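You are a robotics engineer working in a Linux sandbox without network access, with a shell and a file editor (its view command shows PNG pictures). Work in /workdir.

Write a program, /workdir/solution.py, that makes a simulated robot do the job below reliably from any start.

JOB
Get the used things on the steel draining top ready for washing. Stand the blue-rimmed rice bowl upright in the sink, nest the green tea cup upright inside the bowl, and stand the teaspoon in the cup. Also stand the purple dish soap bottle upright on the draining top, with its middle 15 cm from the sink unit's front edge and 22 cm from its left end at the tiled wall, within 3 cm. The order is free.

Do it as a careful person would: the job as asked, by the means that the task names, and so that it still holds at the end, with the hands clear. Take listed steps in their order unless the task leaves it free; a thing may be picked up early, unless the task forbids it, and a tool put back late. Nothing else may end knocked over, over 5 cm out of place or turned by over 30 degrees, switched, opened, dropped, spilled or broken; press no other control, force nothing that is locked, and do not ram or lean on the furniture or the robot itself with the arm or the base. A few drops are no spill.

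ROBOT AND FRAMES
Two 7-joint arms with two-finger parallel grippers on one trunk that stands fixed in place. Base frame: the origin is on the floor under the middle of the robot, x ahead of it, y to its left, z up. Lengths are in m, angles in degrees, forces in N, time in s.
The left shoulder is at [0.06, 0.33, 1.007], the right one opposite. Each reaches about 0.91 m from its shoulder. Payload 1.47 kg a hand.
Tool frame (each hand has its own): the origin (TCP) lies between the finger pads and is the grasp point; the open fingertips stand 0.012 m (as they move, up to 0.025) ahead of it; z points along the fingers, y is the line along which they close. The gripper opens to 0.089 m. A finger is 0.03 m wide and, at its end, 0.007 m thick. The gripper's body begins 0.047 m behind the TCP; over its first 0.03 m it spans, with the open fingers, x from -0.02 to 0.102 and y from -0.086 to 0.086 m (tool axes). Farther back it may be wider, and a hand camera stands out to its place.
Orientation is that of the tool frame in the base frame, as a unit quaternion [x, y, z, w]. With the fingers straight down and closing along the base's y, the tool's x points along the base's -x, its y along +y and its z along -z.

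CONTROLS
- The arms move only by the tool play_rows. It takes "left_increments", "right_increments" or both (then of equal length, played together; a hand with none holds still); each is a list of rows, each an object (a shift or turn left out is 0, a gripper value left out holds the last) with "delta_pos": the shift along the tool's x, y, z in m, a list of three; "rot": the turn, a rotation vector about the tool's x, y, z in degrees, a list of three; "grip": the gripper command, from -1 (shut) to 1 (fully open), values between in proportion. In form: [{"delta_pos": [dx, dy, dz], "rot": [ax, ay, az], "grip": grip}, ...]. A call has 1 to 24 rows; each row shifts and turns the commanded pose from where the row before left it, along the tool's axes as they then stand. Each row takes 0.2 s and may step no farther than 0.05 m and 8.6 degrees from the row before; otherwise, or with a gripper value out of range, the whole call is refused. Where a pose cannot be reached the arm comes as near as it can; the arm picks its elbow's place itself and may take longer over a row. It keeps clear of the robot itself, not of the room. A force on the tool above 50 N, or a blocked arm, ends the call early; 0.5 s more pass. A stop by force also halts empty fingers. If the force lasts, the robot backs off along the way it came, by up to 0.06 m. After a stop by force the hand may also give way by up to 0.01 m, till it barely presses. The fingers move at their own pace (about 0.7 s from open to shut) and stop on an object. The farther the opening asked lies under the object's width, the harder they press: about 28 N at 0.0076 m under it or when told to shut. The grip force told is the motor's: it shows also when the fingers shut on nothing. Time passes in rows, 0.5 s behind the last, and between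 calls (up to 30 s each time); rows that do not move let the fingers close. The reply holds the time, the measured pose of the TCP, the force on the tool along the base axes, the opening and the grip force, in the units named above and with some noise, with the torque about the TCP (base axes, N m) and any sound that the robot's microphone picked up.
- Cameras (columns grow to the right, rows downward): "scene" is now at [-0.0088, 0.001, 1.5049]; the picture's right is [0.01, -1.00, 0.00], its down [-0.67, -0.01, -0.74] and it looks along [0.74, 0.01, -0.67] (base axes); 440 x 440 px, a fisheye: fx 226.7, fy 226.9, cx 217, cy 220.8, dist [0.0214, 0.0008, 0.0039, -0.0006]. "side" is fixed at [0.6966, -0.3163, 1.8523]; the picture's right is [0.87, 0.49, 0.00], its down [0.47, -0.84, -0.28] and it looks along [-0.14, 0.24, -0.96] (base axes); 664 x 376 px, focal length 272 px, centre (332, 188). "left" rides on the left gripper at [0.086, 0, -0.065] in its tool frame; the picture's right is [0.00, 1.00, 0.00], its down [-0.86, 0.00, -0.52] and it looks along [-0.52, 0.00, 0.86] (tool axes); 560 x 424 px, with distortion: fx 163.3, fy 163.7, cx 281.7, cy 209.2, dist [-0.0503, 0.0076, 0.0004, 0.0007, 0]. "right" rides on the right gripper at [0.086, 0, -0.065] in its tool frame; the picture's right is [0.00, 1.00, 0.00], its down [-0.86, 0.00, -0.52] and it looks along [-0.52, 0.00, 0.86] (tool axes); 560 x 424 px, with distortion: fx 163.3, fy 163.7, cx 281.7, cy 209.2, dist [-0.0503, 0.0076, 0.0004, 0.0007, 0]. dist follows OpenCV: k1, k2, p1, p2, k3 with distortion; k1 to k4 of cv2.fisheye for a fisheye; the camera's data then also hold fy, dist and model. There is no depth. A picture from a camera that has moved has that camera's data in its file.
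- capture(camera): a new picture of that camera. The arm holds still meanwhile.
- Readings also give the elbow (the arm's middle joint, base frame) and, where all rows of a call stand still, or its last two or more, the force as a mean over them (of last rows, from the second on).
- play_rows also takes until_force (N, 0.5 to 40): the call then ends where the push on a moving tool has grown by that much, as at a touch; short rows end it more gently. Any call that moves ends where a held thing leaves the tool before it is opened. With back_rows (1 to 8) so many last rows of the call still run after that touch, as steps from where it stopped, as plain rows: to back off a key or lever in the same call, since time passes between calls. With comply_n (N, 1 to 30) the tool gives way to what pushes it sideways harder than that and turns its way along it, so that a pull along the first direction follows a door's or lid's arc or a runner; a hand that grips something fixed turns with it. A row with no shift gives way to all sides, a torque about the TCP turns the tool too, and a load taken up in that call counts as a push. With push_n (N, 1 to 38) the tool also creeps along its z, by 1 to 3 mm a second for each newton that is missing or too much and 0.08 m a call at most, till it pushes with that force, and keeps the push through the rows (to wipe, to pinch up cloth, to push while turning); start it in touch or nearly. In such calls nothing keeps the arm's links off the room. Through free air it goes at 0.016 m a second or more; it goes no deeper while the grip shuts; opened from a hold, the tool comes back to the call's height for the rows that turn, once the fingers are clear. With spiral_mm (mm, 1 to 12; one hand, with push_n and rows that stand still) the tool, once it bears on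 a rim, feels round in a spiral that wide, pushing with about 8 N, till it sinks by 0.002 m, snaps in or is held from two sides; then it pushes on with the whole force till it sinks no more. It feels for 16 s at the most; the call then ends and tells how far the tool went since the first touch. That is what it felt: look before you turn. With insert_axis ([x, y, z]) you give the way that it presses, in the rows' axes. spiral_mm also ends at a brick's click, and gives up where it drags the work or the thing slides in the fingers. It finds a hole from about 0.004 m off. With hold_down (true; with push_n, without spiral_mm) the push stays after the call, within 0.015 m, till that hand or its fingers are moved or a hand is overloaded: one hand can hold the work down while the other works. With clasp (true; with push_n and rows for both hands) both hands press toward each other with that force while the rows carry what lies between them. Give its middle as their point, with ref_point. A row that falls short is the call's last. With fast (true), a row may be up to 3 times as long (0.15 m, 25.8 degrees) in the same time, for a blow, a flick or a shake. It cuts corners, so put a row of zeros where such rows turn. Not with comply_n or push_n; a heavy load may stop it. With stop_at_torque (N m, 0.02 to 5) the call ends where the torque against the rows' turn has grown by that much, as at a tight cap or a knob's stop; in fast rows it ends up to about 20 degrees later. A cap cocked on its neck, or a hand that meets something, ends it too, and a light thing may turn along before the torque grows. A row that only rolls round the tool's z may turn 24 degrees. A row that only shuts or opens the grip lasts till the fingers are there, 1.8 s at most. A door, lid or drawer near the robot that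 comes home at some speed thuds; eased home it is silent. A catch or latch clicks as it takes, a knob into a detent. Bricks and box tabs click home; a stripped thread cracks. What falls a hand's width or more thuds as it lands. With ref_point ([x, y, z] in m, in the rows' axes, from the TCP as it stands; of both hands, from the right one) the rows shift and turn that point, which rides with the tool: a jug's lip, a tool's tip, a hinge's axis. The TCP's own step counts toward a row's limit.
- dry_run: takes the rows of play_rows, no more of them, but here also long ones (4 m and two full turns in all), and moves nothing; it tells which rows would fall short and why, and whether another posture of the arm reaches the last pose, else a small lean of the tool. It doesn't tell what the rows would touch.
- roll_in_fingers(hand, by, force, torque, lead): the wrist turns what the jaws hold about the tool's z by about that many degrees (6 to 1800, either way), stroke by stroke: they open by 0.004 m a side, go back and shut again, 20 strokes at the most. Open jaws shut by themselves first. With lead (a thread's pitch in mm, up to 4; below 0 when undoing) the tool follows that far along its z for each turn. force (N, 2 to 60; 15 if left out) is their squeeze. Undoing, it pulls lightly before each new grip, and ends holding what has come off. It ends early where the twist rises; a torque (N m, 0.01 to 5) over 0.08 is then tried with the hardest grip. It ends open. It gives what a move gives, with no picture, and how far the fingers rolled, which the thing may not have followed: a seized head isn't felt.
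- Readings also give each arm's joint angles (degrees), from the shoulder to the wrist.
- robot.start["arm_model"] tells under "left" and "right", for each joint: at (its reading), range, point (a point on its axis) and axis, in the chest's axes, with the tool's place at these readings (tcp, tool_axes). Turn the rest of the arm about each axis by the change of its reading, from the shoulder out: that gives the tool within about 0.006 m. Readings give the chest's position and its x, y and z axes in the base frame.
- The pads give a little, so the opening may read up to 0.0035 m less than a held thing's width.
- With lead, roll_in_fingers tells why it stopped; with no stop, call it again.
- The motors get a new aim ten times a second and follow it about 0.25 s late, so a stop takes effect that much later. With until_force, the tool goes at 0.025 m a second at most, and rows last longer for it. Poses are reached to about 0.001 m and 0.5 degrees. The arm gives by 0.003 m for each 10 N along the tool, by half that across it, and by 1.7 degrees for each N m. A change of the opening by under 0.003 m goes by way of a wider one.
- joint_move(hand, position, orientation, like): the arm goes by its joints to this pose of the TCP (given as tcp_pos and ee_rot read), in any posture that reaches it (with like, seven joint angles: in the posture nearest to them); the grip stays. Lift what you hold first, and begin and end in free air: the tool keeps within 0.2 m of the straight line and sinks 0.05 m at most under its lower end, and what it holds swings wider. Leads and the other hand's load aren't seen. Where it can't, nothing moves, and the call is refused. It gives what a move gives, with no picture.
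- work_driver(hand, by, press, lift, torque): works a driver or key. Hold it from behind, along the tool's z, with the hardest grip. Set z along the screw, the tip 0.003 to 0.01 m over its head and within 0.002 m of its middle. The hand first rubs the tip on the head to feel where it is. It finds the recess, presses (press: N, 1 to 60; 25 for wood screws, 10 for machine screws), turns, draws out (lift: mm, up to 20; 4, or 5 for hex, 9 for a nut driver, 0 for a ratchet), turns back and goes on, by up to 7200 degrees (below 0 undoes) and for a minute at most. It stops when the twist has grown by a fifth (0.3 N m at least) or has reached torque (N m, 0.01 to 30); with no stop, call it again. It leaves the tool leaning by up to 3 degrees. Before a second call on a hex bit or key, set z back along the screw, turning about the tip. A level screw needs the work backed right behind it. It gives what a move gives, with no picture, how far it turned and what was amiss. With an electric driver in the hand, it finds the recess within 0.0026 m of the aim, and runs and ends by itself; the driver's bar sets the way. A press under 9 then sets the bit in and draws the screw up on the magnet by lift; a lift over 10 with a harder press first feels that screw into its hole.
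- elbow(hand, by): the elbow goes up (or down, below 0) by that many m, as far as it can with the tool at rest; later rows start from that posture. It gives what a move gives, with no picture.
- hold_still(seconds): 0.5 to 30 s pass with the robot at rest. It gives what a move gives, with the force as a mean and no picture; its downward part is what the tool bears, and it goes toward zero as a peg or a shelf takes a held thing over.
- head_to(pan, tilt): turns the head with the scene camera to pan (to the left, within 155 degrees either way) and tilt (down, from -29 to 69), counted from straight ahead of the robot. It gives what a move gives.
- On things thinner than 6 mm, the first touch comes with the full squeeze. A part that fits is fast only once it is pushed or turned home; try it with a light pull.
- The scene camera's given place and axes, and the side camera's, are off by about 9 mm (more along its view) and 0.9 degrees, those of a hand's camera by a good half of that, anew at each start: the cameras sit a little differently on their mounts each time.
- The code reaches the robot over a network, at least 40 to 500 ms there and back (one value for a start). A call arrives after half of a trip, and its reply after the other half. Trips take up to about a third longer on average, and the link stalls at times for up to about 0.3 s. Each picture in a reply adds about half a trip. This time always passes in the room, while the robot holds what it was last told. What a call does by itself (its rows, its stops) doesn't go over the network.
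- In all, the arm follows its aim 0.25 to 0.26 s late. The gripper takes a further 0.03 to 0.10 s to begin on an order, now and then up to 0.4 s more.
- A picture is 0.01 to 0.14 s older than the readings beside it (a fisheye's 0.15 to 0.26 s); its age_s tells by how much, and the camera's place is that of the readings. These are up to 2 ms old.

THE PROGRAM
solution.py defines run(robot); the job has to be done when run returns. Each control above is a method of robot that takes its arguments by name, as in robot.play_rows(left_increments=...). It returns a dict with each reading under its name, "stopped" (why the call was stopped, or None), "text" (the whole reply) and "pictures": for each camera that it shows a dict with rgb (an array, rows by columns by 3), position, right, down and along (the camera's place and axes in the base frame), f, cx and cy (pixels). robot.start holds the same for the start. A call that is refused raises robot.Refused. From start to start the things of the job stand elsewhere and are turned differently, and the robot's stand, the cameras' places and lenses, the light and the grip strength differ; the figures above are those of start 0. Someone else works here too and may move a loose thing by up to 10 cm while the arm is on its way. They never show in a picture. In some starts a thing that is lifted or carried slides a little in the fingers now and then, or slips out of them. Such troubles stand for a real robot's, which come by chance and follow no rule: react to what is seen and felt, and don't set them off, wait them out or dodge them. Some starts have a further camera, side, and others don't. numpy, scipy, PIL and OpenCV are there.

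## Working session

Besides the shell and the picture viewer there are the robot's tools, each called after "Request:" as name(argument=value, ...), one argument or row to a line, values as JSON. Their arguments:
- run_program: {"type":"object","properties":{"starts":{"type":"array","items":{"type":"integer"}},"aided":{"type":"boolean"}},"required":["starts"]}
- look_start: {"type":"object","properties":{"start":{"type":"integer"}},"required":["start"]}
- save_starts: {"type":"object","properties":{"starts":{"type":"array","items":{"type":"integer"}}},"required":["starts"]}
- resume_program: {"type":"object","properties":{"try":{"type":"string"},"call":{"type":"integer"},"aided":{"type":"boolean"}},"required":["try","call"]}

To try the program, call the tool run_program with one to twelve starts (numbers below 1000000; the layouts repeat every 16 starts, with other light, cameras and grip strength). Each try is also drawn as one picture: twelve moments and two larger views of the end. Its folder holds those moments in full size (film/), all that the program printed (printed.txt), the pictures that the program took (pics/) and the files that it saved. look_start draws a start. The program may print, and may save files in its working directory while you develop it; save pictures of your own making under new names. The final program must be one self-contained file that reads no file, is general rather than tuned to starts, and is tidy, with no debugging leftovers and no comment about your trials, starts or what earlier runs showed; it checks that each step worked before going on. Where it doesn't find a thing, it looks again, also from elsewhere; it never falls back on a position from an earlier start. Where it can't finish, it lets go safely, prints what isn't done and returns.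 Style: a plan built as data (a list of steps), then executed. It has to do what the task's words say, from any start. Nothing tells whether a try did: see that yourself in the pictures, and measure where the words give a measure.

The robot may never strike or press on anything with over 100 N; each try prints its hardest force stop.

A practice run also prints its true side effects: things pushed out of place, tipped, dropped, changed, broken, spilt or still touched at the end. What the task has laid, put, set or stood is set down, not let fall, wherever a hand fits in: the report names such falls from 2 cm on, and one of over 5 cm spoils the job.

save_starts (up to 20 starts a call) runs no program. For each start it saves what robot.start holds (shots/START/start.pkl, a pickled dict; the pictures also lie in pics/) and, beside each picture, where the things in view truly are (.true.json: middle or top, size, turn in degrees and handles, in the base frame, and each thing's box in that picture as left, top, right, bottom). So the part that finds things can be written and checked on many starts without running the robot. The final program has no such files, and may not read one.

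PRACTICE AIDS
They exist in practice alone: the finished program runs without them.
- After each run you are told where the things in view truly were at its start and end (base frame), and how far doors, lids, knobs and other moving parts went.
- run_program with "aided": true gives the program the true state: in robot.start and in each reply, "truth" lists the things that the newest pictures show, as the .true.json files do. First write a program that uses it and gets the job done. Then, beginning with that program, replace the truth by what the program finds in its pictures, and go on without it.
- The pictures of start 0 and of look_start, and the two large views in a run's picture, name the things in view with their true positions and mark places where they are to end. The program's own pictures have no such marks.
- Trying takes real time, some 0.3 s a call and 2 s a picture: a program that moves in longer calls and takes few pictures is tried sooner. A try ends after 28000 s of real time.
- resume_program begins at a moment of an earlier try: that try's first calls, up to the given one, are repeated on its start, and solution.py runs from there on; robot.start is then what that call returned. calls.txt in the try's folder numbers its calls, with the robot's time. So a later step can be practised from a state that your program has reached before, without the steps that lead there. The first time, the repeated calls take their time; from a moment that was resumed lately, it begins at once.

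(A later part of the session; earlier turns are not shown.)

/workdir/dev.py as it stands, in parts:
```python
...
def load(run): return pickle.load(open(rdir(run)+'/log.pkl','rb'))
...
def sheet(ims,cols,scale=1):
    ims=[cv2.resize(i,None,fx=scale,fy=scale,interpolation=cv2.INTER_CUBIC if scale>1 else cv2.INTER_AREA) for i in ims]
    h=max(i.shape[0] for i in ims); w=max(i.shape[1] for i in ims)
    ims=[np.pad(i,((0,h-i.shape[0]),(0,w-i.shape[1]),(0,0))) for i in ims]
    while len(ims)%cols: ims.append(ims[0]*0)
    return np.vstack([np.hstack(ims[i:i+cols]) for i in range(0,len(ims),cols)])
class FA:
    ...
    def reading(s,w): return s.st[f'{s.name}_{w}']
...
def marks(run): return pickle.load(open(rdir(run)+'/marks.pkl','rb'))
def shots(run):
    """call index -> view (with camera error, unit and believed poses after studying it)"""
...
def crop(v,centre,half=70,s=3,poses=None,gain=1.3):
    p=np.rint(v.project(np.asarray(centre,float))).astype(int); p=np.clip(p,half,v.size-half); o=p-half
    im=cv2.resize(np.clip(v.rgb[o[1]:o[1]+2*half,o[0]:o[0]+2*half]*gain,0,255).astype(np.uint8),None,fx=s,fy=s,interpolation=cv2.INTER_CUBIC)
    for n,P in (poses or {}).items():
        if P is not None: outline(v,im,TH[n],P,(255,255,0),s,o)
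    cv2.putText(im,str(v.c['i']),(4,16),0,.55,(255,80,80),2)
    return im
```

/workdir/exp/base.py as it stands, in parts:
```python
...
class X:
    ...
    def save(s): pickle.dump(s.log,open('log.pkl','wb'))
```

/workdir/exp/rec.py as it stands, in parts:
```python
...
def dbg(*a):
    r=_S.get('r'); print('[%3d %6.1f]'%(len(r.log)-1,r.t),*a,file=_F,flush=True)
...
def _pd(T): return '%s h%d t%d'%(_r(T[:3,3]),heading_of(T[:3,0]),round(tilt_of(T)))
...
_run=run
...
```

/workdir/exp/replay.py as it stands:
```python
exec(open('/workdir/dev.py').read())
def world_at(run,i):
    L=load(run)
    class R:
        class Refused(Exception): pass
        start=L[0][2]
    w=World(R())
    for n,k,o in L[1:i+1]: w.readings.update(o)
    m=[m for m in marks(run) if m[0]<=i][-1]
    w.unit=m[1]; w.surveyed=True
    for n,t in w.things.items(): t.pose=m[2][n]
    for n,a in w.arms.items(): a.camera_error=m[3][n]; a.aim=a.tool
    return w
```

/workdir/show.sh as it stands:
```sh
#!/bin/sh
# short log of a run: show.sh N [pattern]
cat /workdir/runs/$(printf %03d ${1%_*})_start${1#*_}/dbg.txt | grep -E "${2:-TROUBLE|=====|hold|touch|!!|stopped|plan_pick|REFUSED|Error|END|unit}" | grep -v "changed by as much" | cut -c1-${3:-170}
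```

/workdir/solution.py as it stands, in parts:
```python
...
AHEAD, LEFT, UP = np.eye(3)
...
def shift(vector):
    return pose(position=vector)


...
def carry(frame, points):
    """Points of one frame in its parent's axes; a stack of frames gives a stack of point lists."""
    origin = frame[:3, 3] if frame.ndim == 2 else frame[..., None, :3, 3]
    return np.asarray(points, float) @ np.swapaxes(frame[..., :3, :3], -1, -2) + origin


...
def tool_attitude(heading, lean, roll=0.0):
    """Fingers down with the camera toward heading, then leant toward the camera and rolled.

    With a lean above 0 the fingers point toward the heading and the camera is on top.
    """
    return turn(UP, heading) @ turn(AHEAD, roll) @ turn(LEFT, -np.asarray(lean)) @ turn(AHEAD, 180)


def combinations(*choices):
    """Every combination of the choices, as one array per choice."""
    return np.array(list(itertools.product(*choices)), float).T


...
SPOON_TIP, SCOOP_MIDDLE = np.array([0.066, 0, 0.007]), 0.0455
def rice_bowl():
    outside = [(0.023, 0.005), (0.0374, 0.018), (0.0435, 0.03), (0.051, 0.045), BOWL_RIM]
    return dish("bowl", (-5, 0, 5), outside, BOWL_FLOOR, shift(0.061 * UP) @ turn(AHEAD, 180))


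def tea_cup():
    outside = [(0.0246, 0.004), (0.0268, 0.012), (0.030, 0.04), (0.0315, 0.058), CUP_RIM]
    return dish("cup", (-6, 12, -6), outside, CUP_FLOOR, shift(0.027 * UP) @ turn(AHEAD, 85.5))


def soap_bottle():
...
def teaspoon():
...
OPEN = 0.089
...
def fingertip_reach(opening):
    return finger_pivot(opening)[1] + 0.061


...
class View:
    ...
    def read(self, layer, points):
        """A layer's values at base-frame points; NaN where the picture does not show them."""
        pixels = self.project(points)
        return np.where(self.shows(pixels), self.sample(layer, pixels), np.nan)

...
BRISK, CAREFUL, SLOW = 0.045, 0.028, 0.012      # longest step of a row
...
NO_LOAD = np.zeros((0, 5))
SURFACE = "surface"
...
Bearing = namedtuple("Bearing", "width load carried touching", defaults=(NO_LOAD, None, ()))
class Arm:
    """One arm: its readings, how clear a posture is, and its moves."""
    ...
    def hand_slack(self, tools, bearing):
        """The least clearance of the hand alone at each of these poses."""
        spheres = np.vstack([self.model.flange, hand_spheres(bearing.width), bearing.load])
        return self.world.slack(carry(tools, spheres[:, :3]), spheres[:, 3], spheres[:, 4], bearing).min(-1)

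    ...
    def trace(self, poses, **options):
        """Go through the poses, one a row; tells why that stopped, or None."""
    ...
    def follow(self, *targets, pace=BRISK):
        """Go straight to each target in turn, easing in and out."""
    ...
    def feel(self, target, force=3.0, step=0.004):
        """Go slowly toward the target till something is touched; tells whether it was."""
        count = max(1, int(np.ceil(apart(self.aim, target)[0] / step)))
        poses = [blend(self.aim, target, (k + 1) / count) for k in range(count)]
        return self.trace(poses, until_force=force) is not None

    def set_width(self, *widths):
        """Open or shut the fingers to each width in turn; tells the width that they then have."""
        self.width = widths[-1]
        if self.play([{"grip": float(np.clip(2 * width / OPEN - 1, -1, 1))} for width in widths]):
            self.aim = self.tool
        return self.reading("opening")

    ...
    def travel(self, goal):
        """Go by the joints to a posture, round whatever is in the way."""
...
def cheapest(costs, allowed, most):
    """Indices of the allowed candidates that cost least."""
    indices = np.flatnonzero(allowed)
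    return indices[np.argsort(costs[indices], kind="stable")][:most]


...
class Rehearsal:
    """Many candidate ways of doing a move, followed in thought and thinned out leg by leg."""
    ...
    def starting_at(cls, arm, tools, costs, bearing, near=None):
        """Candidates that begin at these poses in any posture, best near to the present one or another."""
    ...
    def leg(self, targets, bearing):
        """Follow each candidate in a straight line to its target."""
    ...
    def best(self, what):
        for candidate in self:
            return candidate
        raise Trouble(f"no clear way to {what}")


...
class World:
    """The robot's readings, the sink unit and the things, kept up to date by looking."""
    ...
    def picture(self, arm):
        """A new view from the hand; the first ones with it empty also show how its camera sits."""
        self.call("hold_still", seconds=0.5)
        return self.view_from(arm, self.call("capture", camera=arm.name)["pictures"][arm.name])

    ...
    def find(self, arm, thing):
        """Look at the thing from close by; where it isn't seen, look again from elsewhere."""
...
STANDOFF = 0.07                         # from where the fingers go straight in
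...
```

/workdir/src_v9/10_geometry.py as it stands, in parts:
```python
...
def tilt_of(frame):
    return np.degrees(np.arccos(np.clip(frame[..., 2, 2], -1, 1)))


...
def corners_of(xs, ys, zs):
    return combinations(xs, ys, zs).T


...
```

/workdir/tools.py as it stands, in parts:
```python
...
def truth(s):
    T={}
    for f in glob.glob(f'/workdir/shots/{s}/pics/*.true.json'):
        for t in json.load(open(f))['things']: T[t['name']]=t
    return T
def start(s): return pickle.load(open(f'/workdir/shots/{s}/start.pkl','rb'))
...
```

```bash
cd /workdir; cat > exp/drag1.py <<'E'

def _restore(world, unit_pose, poses, errors):
    world.unit, world.surveyed = np.array(unit_pose), True
    for n,P in poses.items(): world.things[n].pose=np.array(P); world.things[n].doubt=0.004
    for n,E in errors.items(): world.arms[n].camera_error=np.array(E); world.arms[n].empty_views=[0]*3
def _main(robot):
    robot.start=dict(_START,**robot.start); robot.start['pictures']={}
    World.view_from0=World.view_from
    w=World.__new__(World)
    w.robot,w.readings=robot,dict(robot.start); w.random=np.random.default_rng(0)
    w.things={t.name:t for t in (rice_bowl(), tea_cup(), soap_bottle(), teaspoon())}
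    w.bowl,w.cup,w.bottle,w.spoon=w.things.values(); w.arms={n:Arm(w,n) for n in ('left','right')}; w.just_seen=set()
    _restore(w,*_STATE)
    return w
E
cat > exp/mkresume.py <<'E'
# usage: mkresume.py RUN CALL body.py  -> solution.py that rebuilds the world as it was at that call and runs body(world)
exec(open('/workdir/dev.py').read())
run,i,body=sys.argv[1],int(sys.argv[2]),sys.argv[3]
L=load(run); st=dict(L[0][2])
for n,k,o in L[1:i+1]: st.update(o)
st={k:v for k,v in st.items() if k not in('pictures','truth','text')}
m=[m for m in marks(run) if m[0]<=i][-1]
src=''.join(open(f).read() for f in sorted(glob.glob('/workdir/src/*.py')))+open('/workdir/exp/rec.py').read()
src+='\n_START=%r\n_STATE=%r\n'%(json.loads(json.dumps(st,default=lambda a:np.asarray(a).tolist())),(m[1].tolist(),{n:P.tolist() for n,P in m[2].items() if P is not None},{n:E.tolist() for n,E in m[3].items()}))
src+=open('/workdir/exp/drag1.py').read()+open(body).read()+'\ndef _run(r): body(_main(r))\n'
open('/workdir/solution.py','w').write(src)
E
cat > exp/b_drag.py <<'E'

def body(w):
    arm,sp=w.arms['left'],w.spoon
    w.find(arm,sp)
    for rep,(along,height,move) in enumerate([(SCOOP_MIDDLE,0.003,(0.0,-0.07,0)),(-0.03,0.003,(0.0,-0.06,0))]):
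        heading,lean=combinations(range(0,360,15),(20,30,45))
        att=tool_attitude(heading,lean)
        corner=carry(att,[[-0.015,0,fingertip_reach(0)]])[:,0]
        tools=shift(carry(sp.pose,[along,0,height])-corner)@att
        b=Bearing(0,NO_LOAD,sp,[SURFACE])
        costs=np.abs(lean-30)/60
        ok=cheapest(costs,arm.hand_slack(tools,b)>0,60); dbg('ok',len(ok))
        ends=shift(move)@tools
        c=Rehearsal.starting_at(arm,tools[ok]@shift(-STANDOFF*UP),costs[ok],Bearing(0)).leg(tools[ok],b).leg(ends[ok],b).best('x')
        T=tools[ok][c.index]; dbg(_pd(T))
        arm.set_width(0); arm.travel(c.start); w.picture(arm)
        arm.feel(shift(0.012*UP)@T); arm.feel(shift(-0.004*UP)@T,step=0.001)
        w.picture(arm)
        a=arm.aim; s=arm.trace([shift(np.array(move)*k/12)@a for k in range(13)],push_n=3)
        dbg('drag',s,_pd(arm.tool),arm.reading('contact_force'))
        w.picture(arm)
        arm.aim=arm.tool; arm.follow(shift(0.06*UP)@arm.aim,pace=CAREFUL); arm.set_width(OPEN)
        w.find(arm,sp)
E
python exp/mkresume.py 9_15 174 exp/b_drag.py; sed -n 170,178p runs/009_start15/calls.txt
```

```text
170 424.0 s joint_move
171 427.4 s joint_move
172 430.0 s joint_move
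173 431.4 s hold_still
174 431.8 s capture
175 440.3 s joint_move
176 442.0 s joint_move
177 443.9 s joint_move
178 447.6 s joint_move
```

Request:
resume_program(
  try="009_start15",
  call=174,
  aided=true,
)

```text
start 15: the program crashed; ended at 436 s after 3 calls; force stops 0; side effects: none; picture: runs/010_start15/film.png
truly, at the start (base frame, m): used rice bowl middle [0.375, 0.379, 0.831], turned -2.0 degrees; sink bowl top [0.54, -0.146, 0.64], turned -90.0 degrees; tea cup middle [0.464, 0.21, 0.839], turned 23.0 degrees; teaspoon middle [0.53, 0.435, 0.802], turned 157.0 degrees; dish soap bottle middle [0.649, -0.463, 0.894], turned 156.0 degrees; draining top top [0.5, 0.32, 0.8], turned -90.0 degrees; heater ignition button middle [0.688, 0.05, 1.093], slid to -0.0 (shut 0.0, open 0.005); heater outlet hose middle [0.661, -0.022, 0.988], turned to 0.0 degrees (shut 0.0, open 40.0); heater temperature dial middle [0.703, 0.05, 1.093], turned to 100.0 degrees (shut 0.0, open 200.0); heater outlet lever middle [0.602, -0.124, 0.94], turned to 0.0 degrees (shut 0.0, open 70.0); microfibre cloth middle [0.673, 0.334, 1.404], its own corners [[0.601, 0.297, 1.324], [0.741, 0.356, 1.332], [0.74, 0.372, 1.337], [0.594, 0.318, 1.341]], 9% lying open; microfibre cloth middle [0.672, 0.334, 1.408], its own corners [[0.616, 0.276, 1.33], [0.74, 0.352, 1.329], [0.73, 0.376, 1.332], [0.594, 0.338, 1.34]], 15% lying open; heater capacity slider middle [0.732, 0.083, 1.018], slid to 0.032 (shut 0.0, open 0.032); heater battery drawer middle [0.779, 0.225, 1.076], slid to 0.0 (shut 0.0, open 0.085); heater gas cock middle [0.75, 0.42, 1.007], turned to 90.0 degrees (shut 0.0, open 90.0); lower rail arm middle [0.707, 0.35, 1.44], turned to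 0.0 degrees (shut 0.0, open 50.0)
truly, at the end (base frame, m): used rice bowl middle [0.464, -0.101, 0.671], turned -21.0 degrees; sink bowl top [0.54, -0.146, 0.64], turned -90.0 degrees; tea cup middle [0.464, -0.103, 0.687], turned 13.0 degrees; teaspoon middle [0.548, 0.466, 0.802], turned 165.0 degrees; dish soap bottle middle [0.649, -0.463, 0.894], turned 156.0 degrees; draining top top [0.5, 0.32, 0.8], turned -90.0 degrees; drain lid middle [0.722, 0.418, 0.813], turned -65.0 degrees; spare gas cock middle [0.75, 0.332, 0.897], turned to 0.0 degrees (shut 0.0, open 90.0); heater gas cock middle [0.75, 0.42, 1.007], turned to 90.0 degrees (shut 0.0, open 90.0); heater battery drawer middle [0.779, 0.225, 1.076], slid to 0.0 (shut 0.0, open 0.085); net sponge middle [0.464, -0.472, 1.163], turned -85.0 degrees; heater ignition button middle [0.688, 0.05, 1.093], slid to -0.0 (shut 0.0, open 0.005); heater temperature dial middle [0.703, 0.05, 1.093], turned to 100.0 degrees (shut 0.0, open 200.0); heater outlet hose middle [0.661, -0.022, 0.988], turned to 0.0 degrees (shut 0.0, open 40.0)
truly, parts that move: heater ignition button slides from 0 (shut) to 5 (open) mm: -0 at the start, -0 to -0 on the way, -0 at the end; heater outlet hose turns from 0 (shut) to 40 (open) degrees: 0 at the start, 0 to 0 on the way, 0 at the end; heater temperature dial turns from 0 (shut) to 200 (open) degrees: 100 at the start, 100 to 100 on the way, 100 at the end; heater outlet lever turns from 0 (shut) to 70 (open) degrees: 0 at the start, 0 to 0 on the way, 0 at the end; heater capacity slider slides from 0 (shut) to 32 (open) mm: 32 at the start, 32 to 32 on the way, 32 at the end; heater battery drawer slides from 0 (shut) to 85 (open) mm: 0 at the start, 0 to 0 on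 the way, 0 at the end; heater gas cock turns from 0 (shut) to 90 (open) degrees: 90 at the start, 90 to 90 on the way, 90 at the end; lower rail arm turns from 0 (shut) to 50 (open) degrees: 0 at the start, 0 to 0 on the way, 0 at the end
Traceback (most recent call last):
  File "solution.py", line 1836, in run
    try: _run(r)
         ~~~~^^^
  File "solution.py", line 1881, in _run
    def _run(r): body(_main(r))
                 ~~~~^^^^^^^^^^
  File "solution.py", line 1870, in body
    c=Rehearsal.starting_at(arm,tools[ok]@shift(-STANDOFF*UP),costs[ok],Bearing(0)).leg(tools[ok],b).leg(ends[ok],b).best('x')
  File "solution.py", line 1092, in best
    raise Trouble(f"no clear way to {what}")
<run_path>.Trouble: no clear way to x
```

```bash
cd /workdir; cat > exp/b_drag.py <<'E'

def choose(w,arm,sp,along,height,move):
        heading,lean,roll=combinations(range(0,360,15),(0,20,40),(-30,0,30))
        att=tool_attitude(heading,lean,roll)
        corner=carry(att,np.column_stack([-0.015*np.sign(lean),0.007*np.sign(roll),0*lean+fingertip_reach(0)])[:,None])[:,0]
        tools=shift(carry(sp.pose,[along,0,height])-corner)@att
        b=Bearing(0,NO_LOAD,sp,[SURFACE])
        costs=np.abs(tilt_of(att)-150)/60
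        ok=cheapest(costs,arm.hand_slack(tools,b)>0,90)
        ends=shift(move)@tools
        c=Rehearsal.starting_at(arm,tools[ok]@shift(-STANDOFF*UP),costs[ok],Bearing(0)).leg(tools[ok],b).leg(ends[ok],b).best('x')
        k=ok[c.index]; print(len(ok),heading[k],lean[k],roll[k],c.cost,carry(att[k],corners_of((-.015,.015),(-.007,.007),[fingertip_reach(0)]))[:,2]-corner[k,2])
        return tools[k],c
def body(w):
    arm,sp=w.arms['left'],w.spoon
    w.find(arm,sp)
    for rep,(along,height,move) in enumerate([(-0.03,0.003,(0.0,-0.05,0)),(SCOOP_MIDDLE,0.003,(0.0,-0.07,0))]):
        T,c=choose(w,arm,sp,along,height,move); dbg(_pd(T))
        arm.set_width(0); arm.travel(c.start); w.picture(arm)
        arm.feel(shift(0.012*UP)@T); arm.feel(shift(-0.004*UP)@T,step=0.001)
        w.picture(arm)
        a=arm.aim; s=arm.trace([shift(np.array(move)*k/12)@a for k in range(13)],push_n=3)
        dbg('drag',s,_pd(arm.tool),arm.reading('contact_force'))
        w.picture(arm)
        arm.aim=arm.tool; arm.follow(shift(0.06*UP)@arm.aim,pace=CAREFUL); arm.set_width(OPEN)
        w.find(arm,sp)
E
python - <<'E'
exec(open('/workdir/exp/replay.py').read())
exec(open('/workdir/exp/b_drag.py').read())
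w=world_at('9_15',174)
for al in (-.05,-.03,0,SCOOP_MIDDLE):
    try: choose(w,w.arms['left'],w.spoon,al,.003,(0,-.05,0))
    except Trouble as e: print(al,e)
E
python exp/mkresume.py 9_15 174 exp/b_drag.py
```

```text
20 345.0 0.0 30.0 1.5657017443428427 [0.007 0.    0.007 0.   ]
24 345.0 0.0 30.0 0.7954654293074276 [0.007 0.    0.007 0.   ]
22 45.0 40.0 30.0 0.9539408117478634 [0.007  0.     0.0237 0.0167]
2 30.0 40.0 30.0 1.963704271663438 [0.007  0.     0.0237 0.0167]
```

Request:
resume_program(
  try="009_start15",
  call=174,
  aided=true,
)

```text
start 15: the program ran to its end; ended at 536 s after 43 calls; force stops 0; side effects: none; picture: runs/011_start15/film.png
truly, at the start (base frame, m): used rice bowl middle [0.375, 0.379, 0.831], turned -2.0 degrees; sink bowl top [0.54, -0.146, 0.64], turned -90.0 degrees; tea cup middle [0.464, 0.21, 0.839], turned 23.0 degrees; teaspoon middle [0.53, 0.435, 0.802], turned 157.0 degrees; dish soap bottle middle [0.649, -0.463, 0.894], turned 156.0 degrees; draining top top [0.5, 0.32, 0.8], turned -90.0 degrees; heater ignition button middle [0.688, 0.05, 1.093], slid to -0.0 (shut 0.0, open 0.005); heater outlet hose middle [0.661, -0.022, 0.988], turned to 0.0 degrees (shut 0.0, open 40.0); heater temperature dial middle [0.703, 0.05, 1.093], turned to 100.0 degrees (shut 0.0, open 200.0); heater outlet lever middle [0.602, -0.124, 0.94], turned to 0.0 degrees (shut 0.0, open 70.0); microfibre cloth middle [0.673, 0.334, 1.404], its own corners [[0.601, 0.297, 1.324], [0.741, 0.356, 1.332], [0.74, 0.372, 1.337], [0.594, 0.318, 1.341]], 9% lying open; microfibre cloth middle [0.672, 0.334, 1.408], its own corners [[0.616, 0.276, 1.33], [0.74, 0.352, 1.329], [0.73, 0.376, 1.332], [0.594, 0.338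, 1.34]], 15% lying open; heater capacity slider middle [0.732, 0.083, 1.018], slid to 0.032 (shut 0.0, open 0.032); heater battery drawer middle [0.779, 0.225, 1.076], slid to 0.0 (shut 0.0, open 0.085); heater gas cock middle [0.75, 0.42, 1.007], turned to 90.0 degrees (shut 0.0, open 90.0); lower rail arm middle [0.707, 0.35, 1.44], turned to 0.0 degrees (shut 0.0, open 50.0)
truly, at the end (base frame, m): used rice bowl middle [0.464, -0.101, 0.671], turned -21.0 degrees; sink bowl top [0.54, -0.146, 0.64], turned -90.0 degrees; tea cup middle [0.464, -0.103, 0.687], turned 13.0 degrees; teaspoon middle [0.551, 0.362, 0.802], turned 162.0 degrees; dish soap bottle middle [0.649, -0.463, 0.894], turned 156.0 degrees; draining top top [0.5, 0.32, 0.8], turned -90.0 degrees; spare gas cock middle [0.75, 0.332, 0.897], turned to 0.0 degrees (shut 0.0, open 90.0); heater gas cock middle [0.75, 0.42, 1.007], turned to 90.0 degrees (shut 0.0, open 90.0); drain lid middle [0.722, 0.418, 0.813], turned -65.0 degrees; heater battery drawer middle [0.779, 0.225, 1.076], slid to 0.0 (shut 0.0, open 0.085); heater ignition button middle [0.688, 0.05, 1.093], slid to -0.0 (shut 0.0, open 0.005); heater temperature dial middle [0.703, 0.05, 1.093], turned to 100.0 degrees (shut 0.0, open 200.0); net sponge middle [0.464, -0.472, 1.163], turned -85.0 degrees; heater outlet hose middle [0.661, -0.022, 0.988], turned to 0.0 degrees (shut 0.0, open 40.0); heater outlet lever middle [0.602, -0.124, 0.94], turned to 0.0 degrees (shut 0.0, open 70.0)
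truly, parts that move: heater ignition button slides from 0 (shut) to 5 (open) mm: -0 at the start, -0 to -0 on the way, -0 at the end; heater outlet hose turns from 0 (shut) to 40 (open) degrees: 0 at the start, 0 to 0 on the way, 0 at the end; heater temperature dial turns from 0 (shut) to 200 (open) degrees: 100 at the start, 100 to 100 on the way, 100 at the end; heater outlet lever turns from 0 (shut) to 70 (open) degrees: 0 at the start, 0 to 0 on the way, 0 at the end; heater capacity slider slides from 0 (shut) to 32 (open) mm: 32 at the start, 32 to 32 on the way, 32 at the end; heater battery drawer slides from 0 (shut) to 85 (open) mm: 0 at the start, 0 to 0 on the way, 0 at the end; heater gas cock turns from 0 (shut) to 90 (open) degrees: 90 at the start, 90 to 90 on the way, 90 at the end; lower rail arm turns from 0 (shut) to 50 (open) degrees: 0 at the start, 0 to 0 on the way, 0 at the end
24 0.0 0.0 30.0 0.784241026616186 [0.007 0.    0.007 0.   ]
54 15.0 0.0 30.0 0.3968702171715681 [0.007 0.    0.007 0.   ]
```

```bash
cd /workdir; ./show.sh 11_15 . 190 | grep -v -E "^\[.{10}\]       (bowl|cup|bottle)"; python - <<'E'
exec(open('/workdir/dev.py').read())
S=shots('11_15'); ims=[]
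for k,v in S.items():
    t=v.truth.get('teaspoon'); print(k,t and (t['centre'],t['yaw'],t['tilt']))
    if t: ims.append(crop(v,t['centre'],80,2))
save('t',sheet(ims,5))
E
```

```text
[  3  434.9] study spoon True 5.2s
[  3  434.9]       spoon [0.5456, 0.4649, 0.8] h164 t0 d4.1 err [-2.4, -1.1, 1.0] true yaw 165.0 tilt 3
[  3  434.9] [0.5746, 0.451, 0.8275] h0 t150
[  4  442.6] width [0.0] -> 0.0 22.7 [0.4, 0.8, -1.3]
[  8  451.8] feel False left [-0.0, -0.6, 0.1] [-1.0, 0.4, 0.3]
[  9  455.7] feel True left [-1.2, -0.0, -4.3] [-0.4, -0.2, 1.6]
[ 12  461.4] drag None [0.5766, 0.406, 0.8265] h0 t150 [1.1, 3.2, 7.5]
[ 16  467.1] width [0.089] -> 0.0886 0.0 [-0.6, -0.7, -0.4]
[ 19  471.7] study spoon False 5.6s
[ 23  485.2] study spoon True 4.6s
[ 23  485.2]       spoon [0.5536, 0.4257, 0.8] h162 t0 d5.7 err [4.6, 1.7, 1.0] true yaw 162.0 tilt 3
[ 23  485.2] [0.5118, 0.4334, 0.8275] h15 t150
[ 24  492.8] width [0.0] -> 0.0003 23.2 [-0.3, 0.2, 0.0]
[ 28  502.0] feel False left [2.2, -0.8, -0.8] [-0.6, 0.4, -0.5]
[ 29  505.8] feel True left [1.0, -0.8, -6.8] [0.0, 0.1, 0.5]
[ 32  511.6] drag None [0.5127, 0.3681, 0.8302] h15 t150 [-1.0, 3.3, 10.6]
[ 36  517.2] width [0.089] -> 0.0887 0.1 [-1.0, 0.3, 0.4]
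[ 39  521.6] study spoon False 5.1s
[ 43  534.8] study spoon True 5.5s
[ 43  534.8]       spoon [0.5557, 0.3626, 0.8] h163 t0 d5.0 err [4.7, 0.6, 1.0] true yaw 162.0 tilt 3
[ 43  534.8] END
3 ([0.548, 0.466, 0.802], 165.0, 3)
7 ([0.548, 0.466, 0.802], 165.0, 3)
11 ([0.548, 0.466, 0.802], 165.0, 3)
14 ([0.549, 0.425, 0.802], 162.0, 3)
19 ([0.549, 0.424, 0.802], 162.0, 3)
23 ([0.549, 0.424, 0.802], 162.0, 3)
27 ([0.549, 0.424, 0.802], 162.0, 3)
31 ([0.549, 0.424, 0.803], 162.0, 0)
34 ([0.551, 0.362, 0.803], 162.0, 1)
39 ([0.551, 0.362, 0.802], 162.0, 3)
43 ([0.551, 0.362, 0.802], 162.0, 3)
```

View /workdir/pics/t.png

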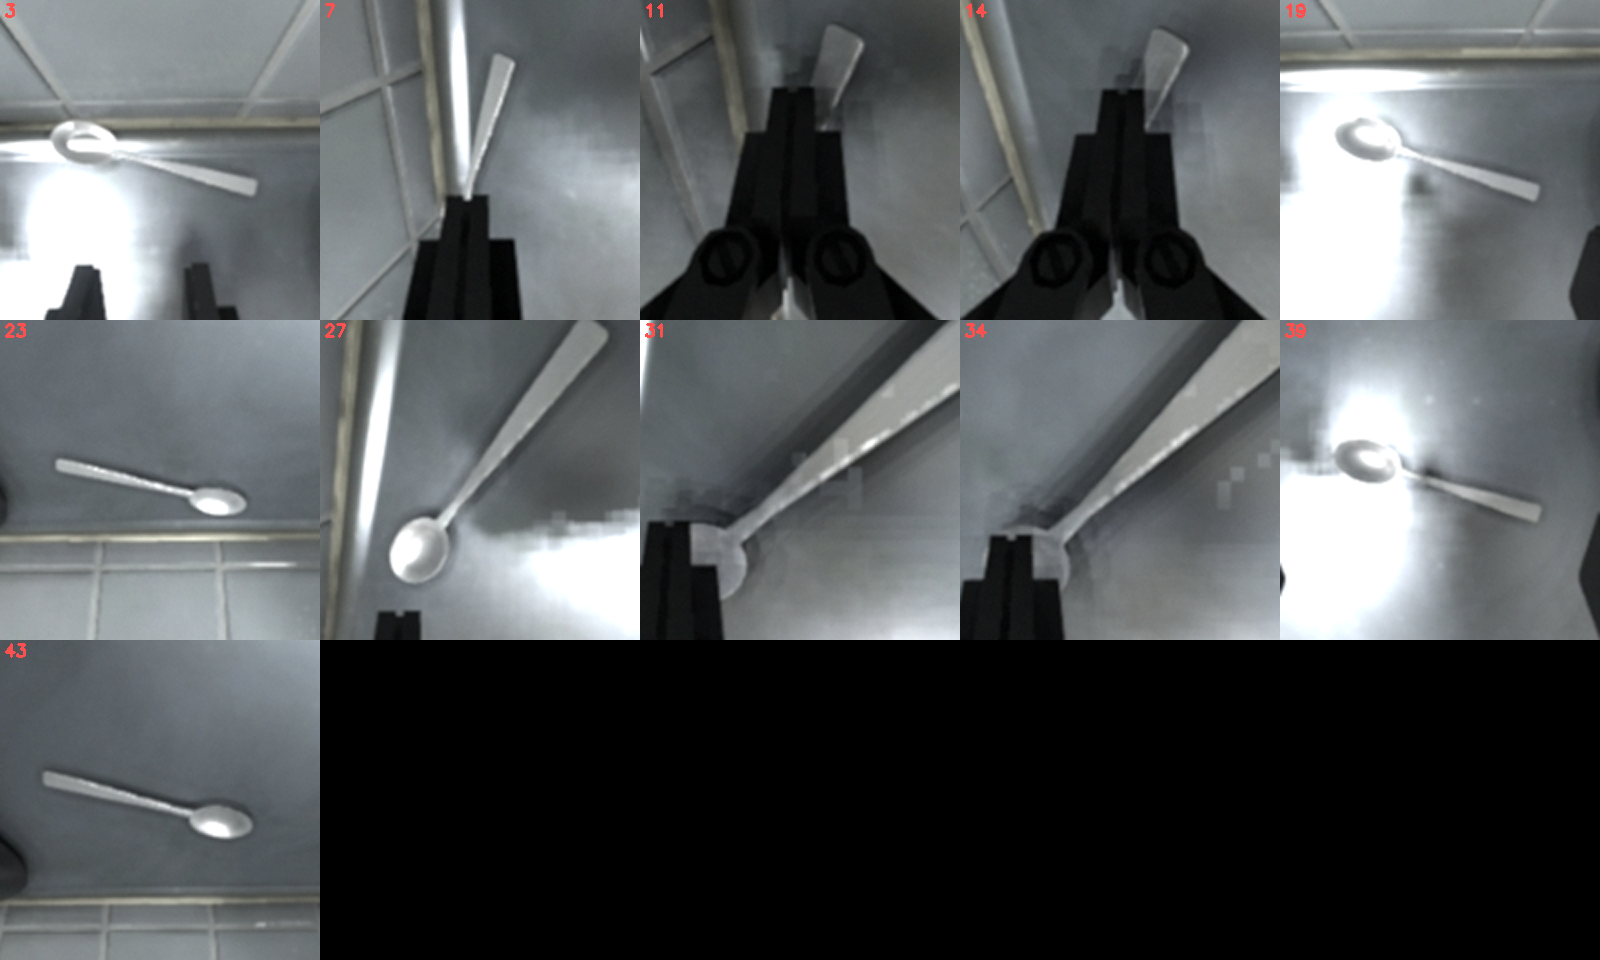

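```bash
cd /workdir; for r in 9_3 9_6; do ./show.sh $r "bottle|left the|thud|pick_up|set_down" 170 | awk '/plan_pick (left|right) bottle/{p=1} p' | grep -v "study\|!! stopped\|TROUBLE Trouble the .* did not arrive" | head -48; echo; done
```

```text
[155  310.2] plan_pick right bottle 2.8s ('grip 0.80 all 3.26 sweep 0.000', '[0.5226, -0.459, 0.9765] h-81 t120', [-4.0, 0.0, 21.0, 124.0, -60.0, 80.0, 124.0])
[159  318.0]       bottle [0.5243, -0.4683, 0.8] h-29 t0 d4.8 err [-0.7, -0.3, 0.5] true yaw 146.0 tilt 0
[164  328.0] pick_up ok
[167  330.1]       bottle [0.523, -0.4613, 0.8033] h-31 t2 dinf err [-1.1, 2.2, 2.8] true yaw 148.0 tilt 0
[167  330.1] hold bottle 0.68 open 0.0277 in grip [4.0, -0.6, 8.7] [-1.8, -0.1, 1.8]
[174  345.3] check_hold TROUBLE Trouble the bottle has slipped out of the fingers
[174  345.3] set_down TROUBLE Trouble the bottle has slipped out of the fingers
[182  358.6]       bottle [0.4027, 0.2689, 0.8] h81 t0 d4.6 err [-3.3, -0.1, 0.5] true yaw -98.0 tilt 0
[191  370.7]       bottle [0.4052, 0.2687, 0.8] h89 t0 d4.6 err [-0.8, -0.3, 0.5] true yaw -98.0 tilt 0

[132  300.9] plan_pick right bottle 3.6s ('grip 0.80 all 2.77 sweep 0.000', '[0.7841, -0.4472, 0.9765] h-72 t120', [16.0, 43.0, -9.0, 67.0, -57.0, 73.0, 102.0])
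[136  311.6]       bottle [0.7843, -0.4615, 0.8] h-49 t0 d4.8 err [0.3, -0.5, 0.5] true yaw -55.0 tilt 0
[141  323.4] pick_up ok
[144  326.2]       bottle [0.7874, -0.4537, 0.8052] h-50 t3 dinf err [1.2, 3.5, 4.6] true yaw -53.0 tilt 0
[144  326.2] hold bottle 0.71 open 0.0276 in grip [1.7, 2.0, 7.7] [-2.9, -0.6, 1.6]
[149  343.0]   stopped: stopped in row 14 (right hand): the held thing left the tool; the commanded pose is now the measured one
[157  358.6]       bottle [0.4842, 0.2522, 0.82] h-145 t90 d6.2 err [-0.9, 3.4, 0.0] true yaw 35.0 tilt 90
[157  358.6] plan_pick left bottle 2.8s ('grip 0.20 all 2.57 sweep 0.000', '[0.4123, 0.3581, 0.83] h124 t180', [-36.0, -20.0, 30.0, 146.0, 13.0, 52.0, 109.0])
[162  372.4]       bottle [0.4887, 0.2472, 0.82] h-144 t90 d4.3 err [2.4, -2.4, 0.0] true yaw 35.0 tilt 90
[166  382.3] pick_up TROUBLE Trouble the fingers did not get hold of the bottle
[169  385.7]       bottle [0.4712, 0.3259, 0.82] h-144 t90 d4.7 err [-2.2, -1.5, 0.0] true yaw 35.0 tilt 90
[169  385.7] plan_pick left bottle 0.7s None
[169  385.7] plan_pick left bottle 4.0s ('grip 0.82 all 4.00 sweep 0.000', '[0.4419, 0.3664, 0.83] h-54 t180', [-66.0, -22.0, 58.0, 140.0, 23.0, 54.0, -78.0])
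[174  400.8]       bottle [0.4686, 0.3316, 0.82] h-144 t90 d4.5 err [-4.3, 4.5, 0.0] true yaw 35.0 tilt 90
[179  412.4] pick_up ok
[182  415.3]       bottle [0.4663, 0.3319, 0.8375] h-144 t91 dinf err [-5.2, 6.1, 3.7] true yaw 35.0 tilt 90
[182  415.3] hold bottle 0.72 open 0.0579 in grip [-0.1, -4.5, -1.9] [-1.1, 0.2, -6.9]
[182  415.3] set_down TROUBLE NoRoute no clear way to carry the bottle
[185  419.4]       bottle [0.4701, 0.3291, 0.8456] h-144 t90 dinf err [-2.5, 2.3, 1.0] true yaw 35.0 tilt 90
[185  419.4] hold bottle 0.93 open 0.0579 in grip [0.1, -1.7, 2.9] [-0.4, 0.1, -1.3]
[186  423.7]   stopped: stopped in row 2 (left hand): the held thing left the tool; the commanded pose is now the measured one
[191  431.2]       bottle [0.4706, 0.3299, 0.82] h-144 t90 d4.8 err [-3.9, 4.3, 0.0] true yaw 35.0 tilt 90
[191  431.2] plan_pick left bottle 0.5s None
[191  431.2] plan_pick left bottle 4.3s ('grip 0.82 all 4.21 sweep 0.000', '[0.4412, 0.3703, 0.83] h-54 t180', [-58.0, -18.0, 51.0, 140.0, 17.0, 53.0, -74.0])
[195  441.4]       bottle [0.4709, 0.3297, 0.82] h-144 t90 d4.3 err [-3.7, 4.2, 0.0] true yaw 35.0 tilt 90
[200  452.8] pick_up ok
[203  455.6]       bottle [0.4685, 0.3307, 0.8384] h-144 t92 dinf err [-5.4, 5.6, 3.5] true yaw 36.0 tilt 90
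[203  455.6] hold bottle 0.75 open 0.058 in grip [-0.4, -5.0, -3.0] [-1.7, 0.5, -6.4]
[203  455.6] set_down TROUBLE NoRoute no clear way to carry the bottle
[206  459.8]       bottle [0.4719, 0.3282, 0.8456] h-144 t91 dinf err [-2.4, 2.9, 0.5] true yaw 36.0 tilt 90
[206  459.8] hold bottle 0.89 open 0.058 in grip [0.1, -1.2, 1.7] [-0.6, 0.1, -0.7]
[214  487.1]       bottle [0.4036, 0.1967, 0.8664] h121 t94 dinf err [2.3, 1.4, 0.9] true yaw -59.0 tilt 94
[214  487.1] hold bottle 0.82 open 0.058 in grip [0.2, 0.5, 1.3] [-4.3, -0.2, -0.7]
[218  493.7]       bottle [0.4047, 0.1958, 0.8362] h121 t90 dinf err [2.7, 1.5, 1.6] true yaw -59.0 tilt 90
[218  493.7] hold bottle 0.86 open 0.058 in grip [0.2, 0.7, 1.0] [-4.2, -0.2, -0.9]
[222  502.2] set_down ok
[225  506.1]       bottle [0.4019, 0.1992, 0.82] h120 t90 d4.5 err [0.6, 2.7, 0.0] true yaw -59.0 tilt 90
[225  506.1] plan_pick left bottle 3.1s ('grip 0.10 all 1.76 sweep 0.000', '[0.5148, 0.2649, 0.8297] h-149 t165', [17.0, 15.0, -15.0, 109.0, 13.0, 70.0, -154.0])
[230  517.6]       bottle [0.4023, 0.1957, 0.82] h120 t90 d3.2 err [0.5, 0.1, 0.0] true yaw -59.0 tilt 90
[235  528.8] pick_up ok
[238  531.5]       bottle [0.3973, 0.1924, 0.8314] h121 t88 dinf err [-3.8, -3.0, 3.4] true yaw -59.0 tilt 90
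[238  531.5] hold bottle 0.93 open 0.0578 in grip [0.1, -4.0, 6.1] [1.8, -0.4, -1.0]
[243  543.9]       bottle [0.4858, 0.2685, 0.835] h155 t1 dinf err [0.5, -1.2, -0.6] true yaw -20.0 tilt 2
[243  543.9] hold bottle 0.99 open 0.0578 in grip [0.4, -1.0, 1.8] [0.7, 0.3, 4.3]
[247  550.2]       bottle [0.4855, 0.2663, 0.8154] h159 t0 dinf err [0.8, -1.0, -0.1] true yaw -15.0 tilt 1
[247  550.2] hold bottle 1.00 open 0.0578 in grip [0.5, -1.0, 1.6] [0.4, 0.4, 4.8]
[251  559.1] set_down ok
[255  565.5]       bottle [0.4835, 0.2701, 0.8] h171 t0 d4.5 err [-2.5, 2.1, 0.5] true yaw -14.0 tilt 0
```

```bash
cd /workdir; for r in 9_3 9_6 9_9 9_7 9_5; do echo $r; ./show.sh $r "\] hold|left the|thud|pick_up ok" 110 | grep -v "!! stopped\|TROUBLE" | cut -c1-100; done; sed -n 165,175p runs/009_start3/calls.txt
```

```text
9_3
[ 26   58.7] pick_up ok
[ 29   60.9] hold bowl 0.98 open 0.0084 in grip [1.3, 1.8, 1.0] [-4.8, -2.5, 0.1]
[ 35   74.3] hold bowl 1.00 open 0.0084 in grip [1.0, 2.3, 0.2] [-4.5, -2.6, 0.3]
[ 39   81.4] hold bowl 0.98 open 0.0084 in grip [0.6, 2.1, 0.0] [-4.4, -2.6, -0.1]
[ 72  143.8] pick_up ok
[ 75  146.0] hold cup 0.89 open 0.0644 in grip [-0.1, -0.2, -1.1] [-2.1, 3.1, 0.4]
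[ 81  159.6] hold cup 0.94 open 0.0644 in grip [0.9, 0.3, 0.8] [-0.0, 0.8, 1.0]
[ 85  166.8] hold cup 0.97 open 0.0644 in grip [1.5, 0.7, 1.6] [-0.2, 0.6, 0.3]
[105  211.1] pick_up ok
[108  213.4] hold spoon 0.78 open 0.0088 in grip [1.0, -0.5, 4.3] [1.9, 2.0, -2.4]
[115  228.8] hold spoon 0.59 open 0.0086 in grip [7.9, -2.1, 12.9] [2.0, 4.5, 0.5]
[119  237.0] hold spoon 0.29 open 0.0079 in grip [7.9, -2.1, 12.9] [2.0, 4.5, 0.5]
[164  328.0] pick_up ok
[167  330.1] hold bottle 0.68 open 0.0277 in grip [4.0, -0.6, 8.7] [-1.8, -0.1, 1.8]
9_6
[ 25   65.3] pick_up ok
[ 28   68.1] hold bowl 0.99 open 0.0065 in grip [-1.2, 1.3, -0.2] [-2.9, -1.2, -1.1]
[ 34   81.8] hold bowl 0.99 open 0.005 in grip [-1.1, -1.7, 9.2] [-3.5, 0.7, -1.0]
[ 38   90.0] hold bowl 1.00 open 0.005 in grip [-1.0, -1.7, 9.1] [-3.2, 0.9, -0.9]
[ 58  135.9] pick_up ok
[ 61  138.7] hold cup 0.87 open 0.0621 in grip [1.4, 1.3, 0.3] [0.6, -0.3, -0.0]
[ 67  151.9] hold cup 1.00 open 0.0625 in grip [1.6, 1.9, 6.2] [1.5, -0.5, 0.3]
[ 71  159.9] hold cup 1.00 open 0.0625 in grip [1.4, 1.8, 6.0] [1.4, -0.5, 0.7]
[ 90  200.1] pick_up ok
[ 93  202.9] hold spoon 0.89 open 0.0096 in grip [0.8, -1.7, 0.1] [2.0, -0.5, 0.4]
[101  228.9] hold spoon 0.83 open 0.0096 in grip [0.6, -1.0, 2.2] [0.0, -5.0, -0.0]
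[105  238.6] hold spoon 0.23 open 0.0096 in grip [0.6, -1.0, 2.2] [0.0, -5.0, -0.0]
[141  323.4] pick_up ok
[144  326.2] hold bottle 0.71 open 0.0276 in grip [1.7, 2.0, 7.7] [-2.9, -0.6, 1.6]
[149  343.0]   stopped: stopped in row 14 (right hand): the held thing left the tool; the commanded 
[179  412.4] pick_up ok
[182  415.3] hold bottle 0.72 open 0.0579 in grip [-0.1, -4.5, -1.9] [-1.1, 0.2, -6.9]
[185  419.4] hold bottle 0.93 open 0.0579 in grip [0.1, -1.7, 2.9] [-0.4, 0.1, -1.3]
[186  423.7]   stopped: stopped in row 2 (left hand): the held thing left the tool; the commanded po
[200  452.8] pick_up ok
[203  455.6] hold bottle 0.75 open 0.058 in grip [-0.4, -5.0, -3.0] [-1.7, 0.5, -6.4]
[206  459.8] hold bottle 0.89 open 0.058 in grip [0.1, -1.2, 1.7] [-0.6, 0.1, -0.7]
[214  487.1] hold bottle 0.82 open 0.058 in grip [0.2, 0.5, 1.3] [-4.3, -0.2, -0.7]
[218  493.7] hold bottle 0.86 open 0.058 in grip [0.2, 0.7, 1.0] [-4.2, -0.2, -0.9]
[235  528.8] pick_up ok
[238  531.5] hold bottle 0.93 open 0.0578 in grip [0.1, -4.0, 6.1] [1.8, -0.4, -1.0]
[243  543.9] hold bottle 0.99 open 0.0578 in grip [0.4, -1.0, 1.8] [0.7, 0.3, 4.3]
[247  550.2] hold bottle 1.00 open 0.0578 in grip [0.5, -1.0, 1.6] [0.4, 0.4, 4.8]
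9_9
[ 27   61.9] pick_up ok
[ 30   64.4] hold bowl 0.97 open 0.0084 in grip [1.3, 0.2, 1.7] [-5.5, 2.2, -0.3]
[ 36   77.4] hold bowl 1.00 open 0.0084 in grip [0.5, 0.5, 2.0] [-5.6, 2.4, -1.3]
[ 40   85.2] hold bowl 1.00 open 0.0084 in grip [0.6, 0.7, 1.6] [-5.4, 2.2, -1.2]
[ 60  129.2] pick_up ok
[ 63  131.7] hold cup 0.88 open 0.0648 in grip [-0.3, 0.1, 0.5] [0.1, -0.5, -1.6]
[ 69  144.3] hold cup 1.00 open 0.0648 in grip [0.8, 0.7, 1.2] [-0.0, -1.6, -1.1]
[ 73  151.8] hold cup 1.00 open 0.0648 in grip [1.1, 0.8, 1.4] [0.1, -1.7, -0.9]
[ 93  193.0]   stopped: stopped in row 2 (left hand): the held thing left the tool; the commanded po
[127  262.3] pick_up ok
[130  265.0] hold spoon 0.84 open 0.0085 in grip [-1.8, -1.1, -0.5] [0.6, 0.5, -0.3]
[136  283.1]   stopped: stopped in row 5 (left hand): the held thing left the tool; the commanded po
[136  283.1]   !! heard: thud
[166  353.5] pick_up ok
[169  356.0] hold bottle 0.58 open 0.0278 in grip [-1.6, 0.3, -1.1] [-1.8, 1.7, -4.0]
[176  372.9] hold bottle 0.62 open 0.0275 in grip [-1.9, 1.3, 0.6] [-1.8, 1.4, -7.4]
[180  378.1] hold bottle 0.59 open 0.0275 in grip [-2.5, 1.2, 1.1] [-1.9, 0.4, -8.4]
9_7
[ 44   85.5] pick_up ok
[ 47   87.5] hold bowl 0.93 open 0.0068 in grip [2.2, -1.0, 1.2] [-3.7, 0.9, -0.3]
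[ 54  102.1] hold bowl 0.98 open 0.0068 in grip [2.2, -0.7, 1.1] [-3.9, 1.3, -0.2]
[ 58  108.9] hold bowl 0.98 open 0.0068 in grip [2.3, -0.5, 1.0] [-3.9, 1.2, -0.0]
[ 77  143.4] pick_up ok
[ 80  145.4] hold cup 0.98 open 0.0651 in grip [1.4, 0.7, -0.8] [0.8, 0.0, -0.2]
[ 86  157.2] hold cup 1.00 open 0.0651 in grip [1.4, 0.5, -0.9] [0.8, 0.0, 0.5]
[ 90  163.8] hold cup 1.00 open 0.0651 in grip [1.8, 0.7, -0.7] [0.8, -0.1, -0.7]
[109  201.0] pick_up ok
[112  203.0] hold spoon 0.86 open 0.0088 in grip [-0.8, -0.0, 0.8] [0.0, -1.5, 0.0]
[115  206.4] hold spoon 0.83 open 0.0088 in grip [-0.8, -0.0, 0.8] [0.0, -1.5, 0.0]
[121  224.2] hold spoon 0.64 open 0.0088 in grip [-0.7, 0.8, -0.2] [-1.1, -6.0, -0.1]
[125  229.8] hold spoon 0.68 open 0.0088 in grip [-2.0, -1.5, -3.0] [1.7, -8.0, 0.6]
[140  258.5] pick_up ok
[143  260.5] hold spoon 0.92 open 0.0095 in grip [1.4, -0.4, 0.7] [1.4, 1.5, -0.4]
[149  272.5] hold spoon 0.78 open 0.0095 in grip [0.8, -0.9, 1.6] [1.1, -0.0, 0.1]
[153  279.8] hold spoon 0.29 open 0.0095 in grip [0.8, -0.9, 1.6] [1.1, -0.0, 0.1]
[178  327.4] pick_up ok
[181  329.4] hold bottle 0.71 open 0.0278 in grip [4.6, 0.0, -5.6] [-0.4, 2.5, -0.2]
[188  344.2] hold bottle 0.74 open 0.0278 in grip [5.9, 0.2, -3.7] [-1.7, 2.4, -2.0]
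[192  348.3] hold bottle 0.78 open 0.0278 in grip [6.5, 0.1, -3.4] [-1.6, 2.8, -2.9]
9_5
[ 26   57.3] pick_up ok
[ 29   59.4] hold bowl 0.97 open 0.0075 in grip [-0.5, 0.6, 2.1] [-6.1, 0.1, -1.3]
[ 35   70.6] hold bowl 1.00 open 0.0069 in grip [-0.2, 1.1, 1.4] [-6.1, 0.3, -0.9]
[ 39   77.4] hold bowl 1.00 open 0.0069 in grip [-1.5, 1.9, 0.8] [-5.8, 0.5, -2.1]
[ 59  114.3] pick_up ok
[ 62  116.4] hold cup 0.90 open 0.0625 in grip [3.5, 1.9, 2.2] [1.2, -0.2, 0.0]
[ 68  127.5] hold cup 0.94 open 0.0625 in grip [1.9, 1.4, 3.7] [0.3, -0.5, 0.7]
[ 72  134.3] hold cup 0.96 open 0.0625 in grip [1.3, 1.1, 3.3] [-0.1, -0.2, 0.9]
[ 91  170.7] pick_up ok
[ 94  172.8] hold spoon 0.95 open 0.0094 in grip [0.1, -0.2, 0.5] [0.4, 0.5, 0.6]
[100  185.8] hold spoon 0.78 open 0.0093 in grip [3.3, -0.5, 2.8] [-1.3, -0.5, 1.3]
[104  193.9] hold spoon 0.20 open 0.0093 in grip [3.3, -0.5, 2.8] [-1.3, -0.5, 1.3]
[131  247.6] pick_up ok
[134  249.7] hold bottle 0.35 open 0.0277 in grip [0.5, 0.1, -0.6] [-0.2, 0.0, 0.1]
[141  265.3] hold bottle 0.53 open 0.0277 in grip [-1.2, 11.6, 6.6] [-6.9, -1.0, 6.9]
[145  270.0] hold bottle 0.56 open 0.0277 in grip [-1.0, 11.8, 7.3] [-6.8, -1.0, 7.5]
165 329.0 s play_rows
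166 330.1 s hold_still
167 330.3 s capture
168 332.5 s play_rows
169 333.6 s play_rows
170 336.9 s play_rows
171 340.5 s play_rows
172 344.2 s play_rows
173 345.3 s hold_still
174 345.5 s capture
175 347.0 s play_rows
```

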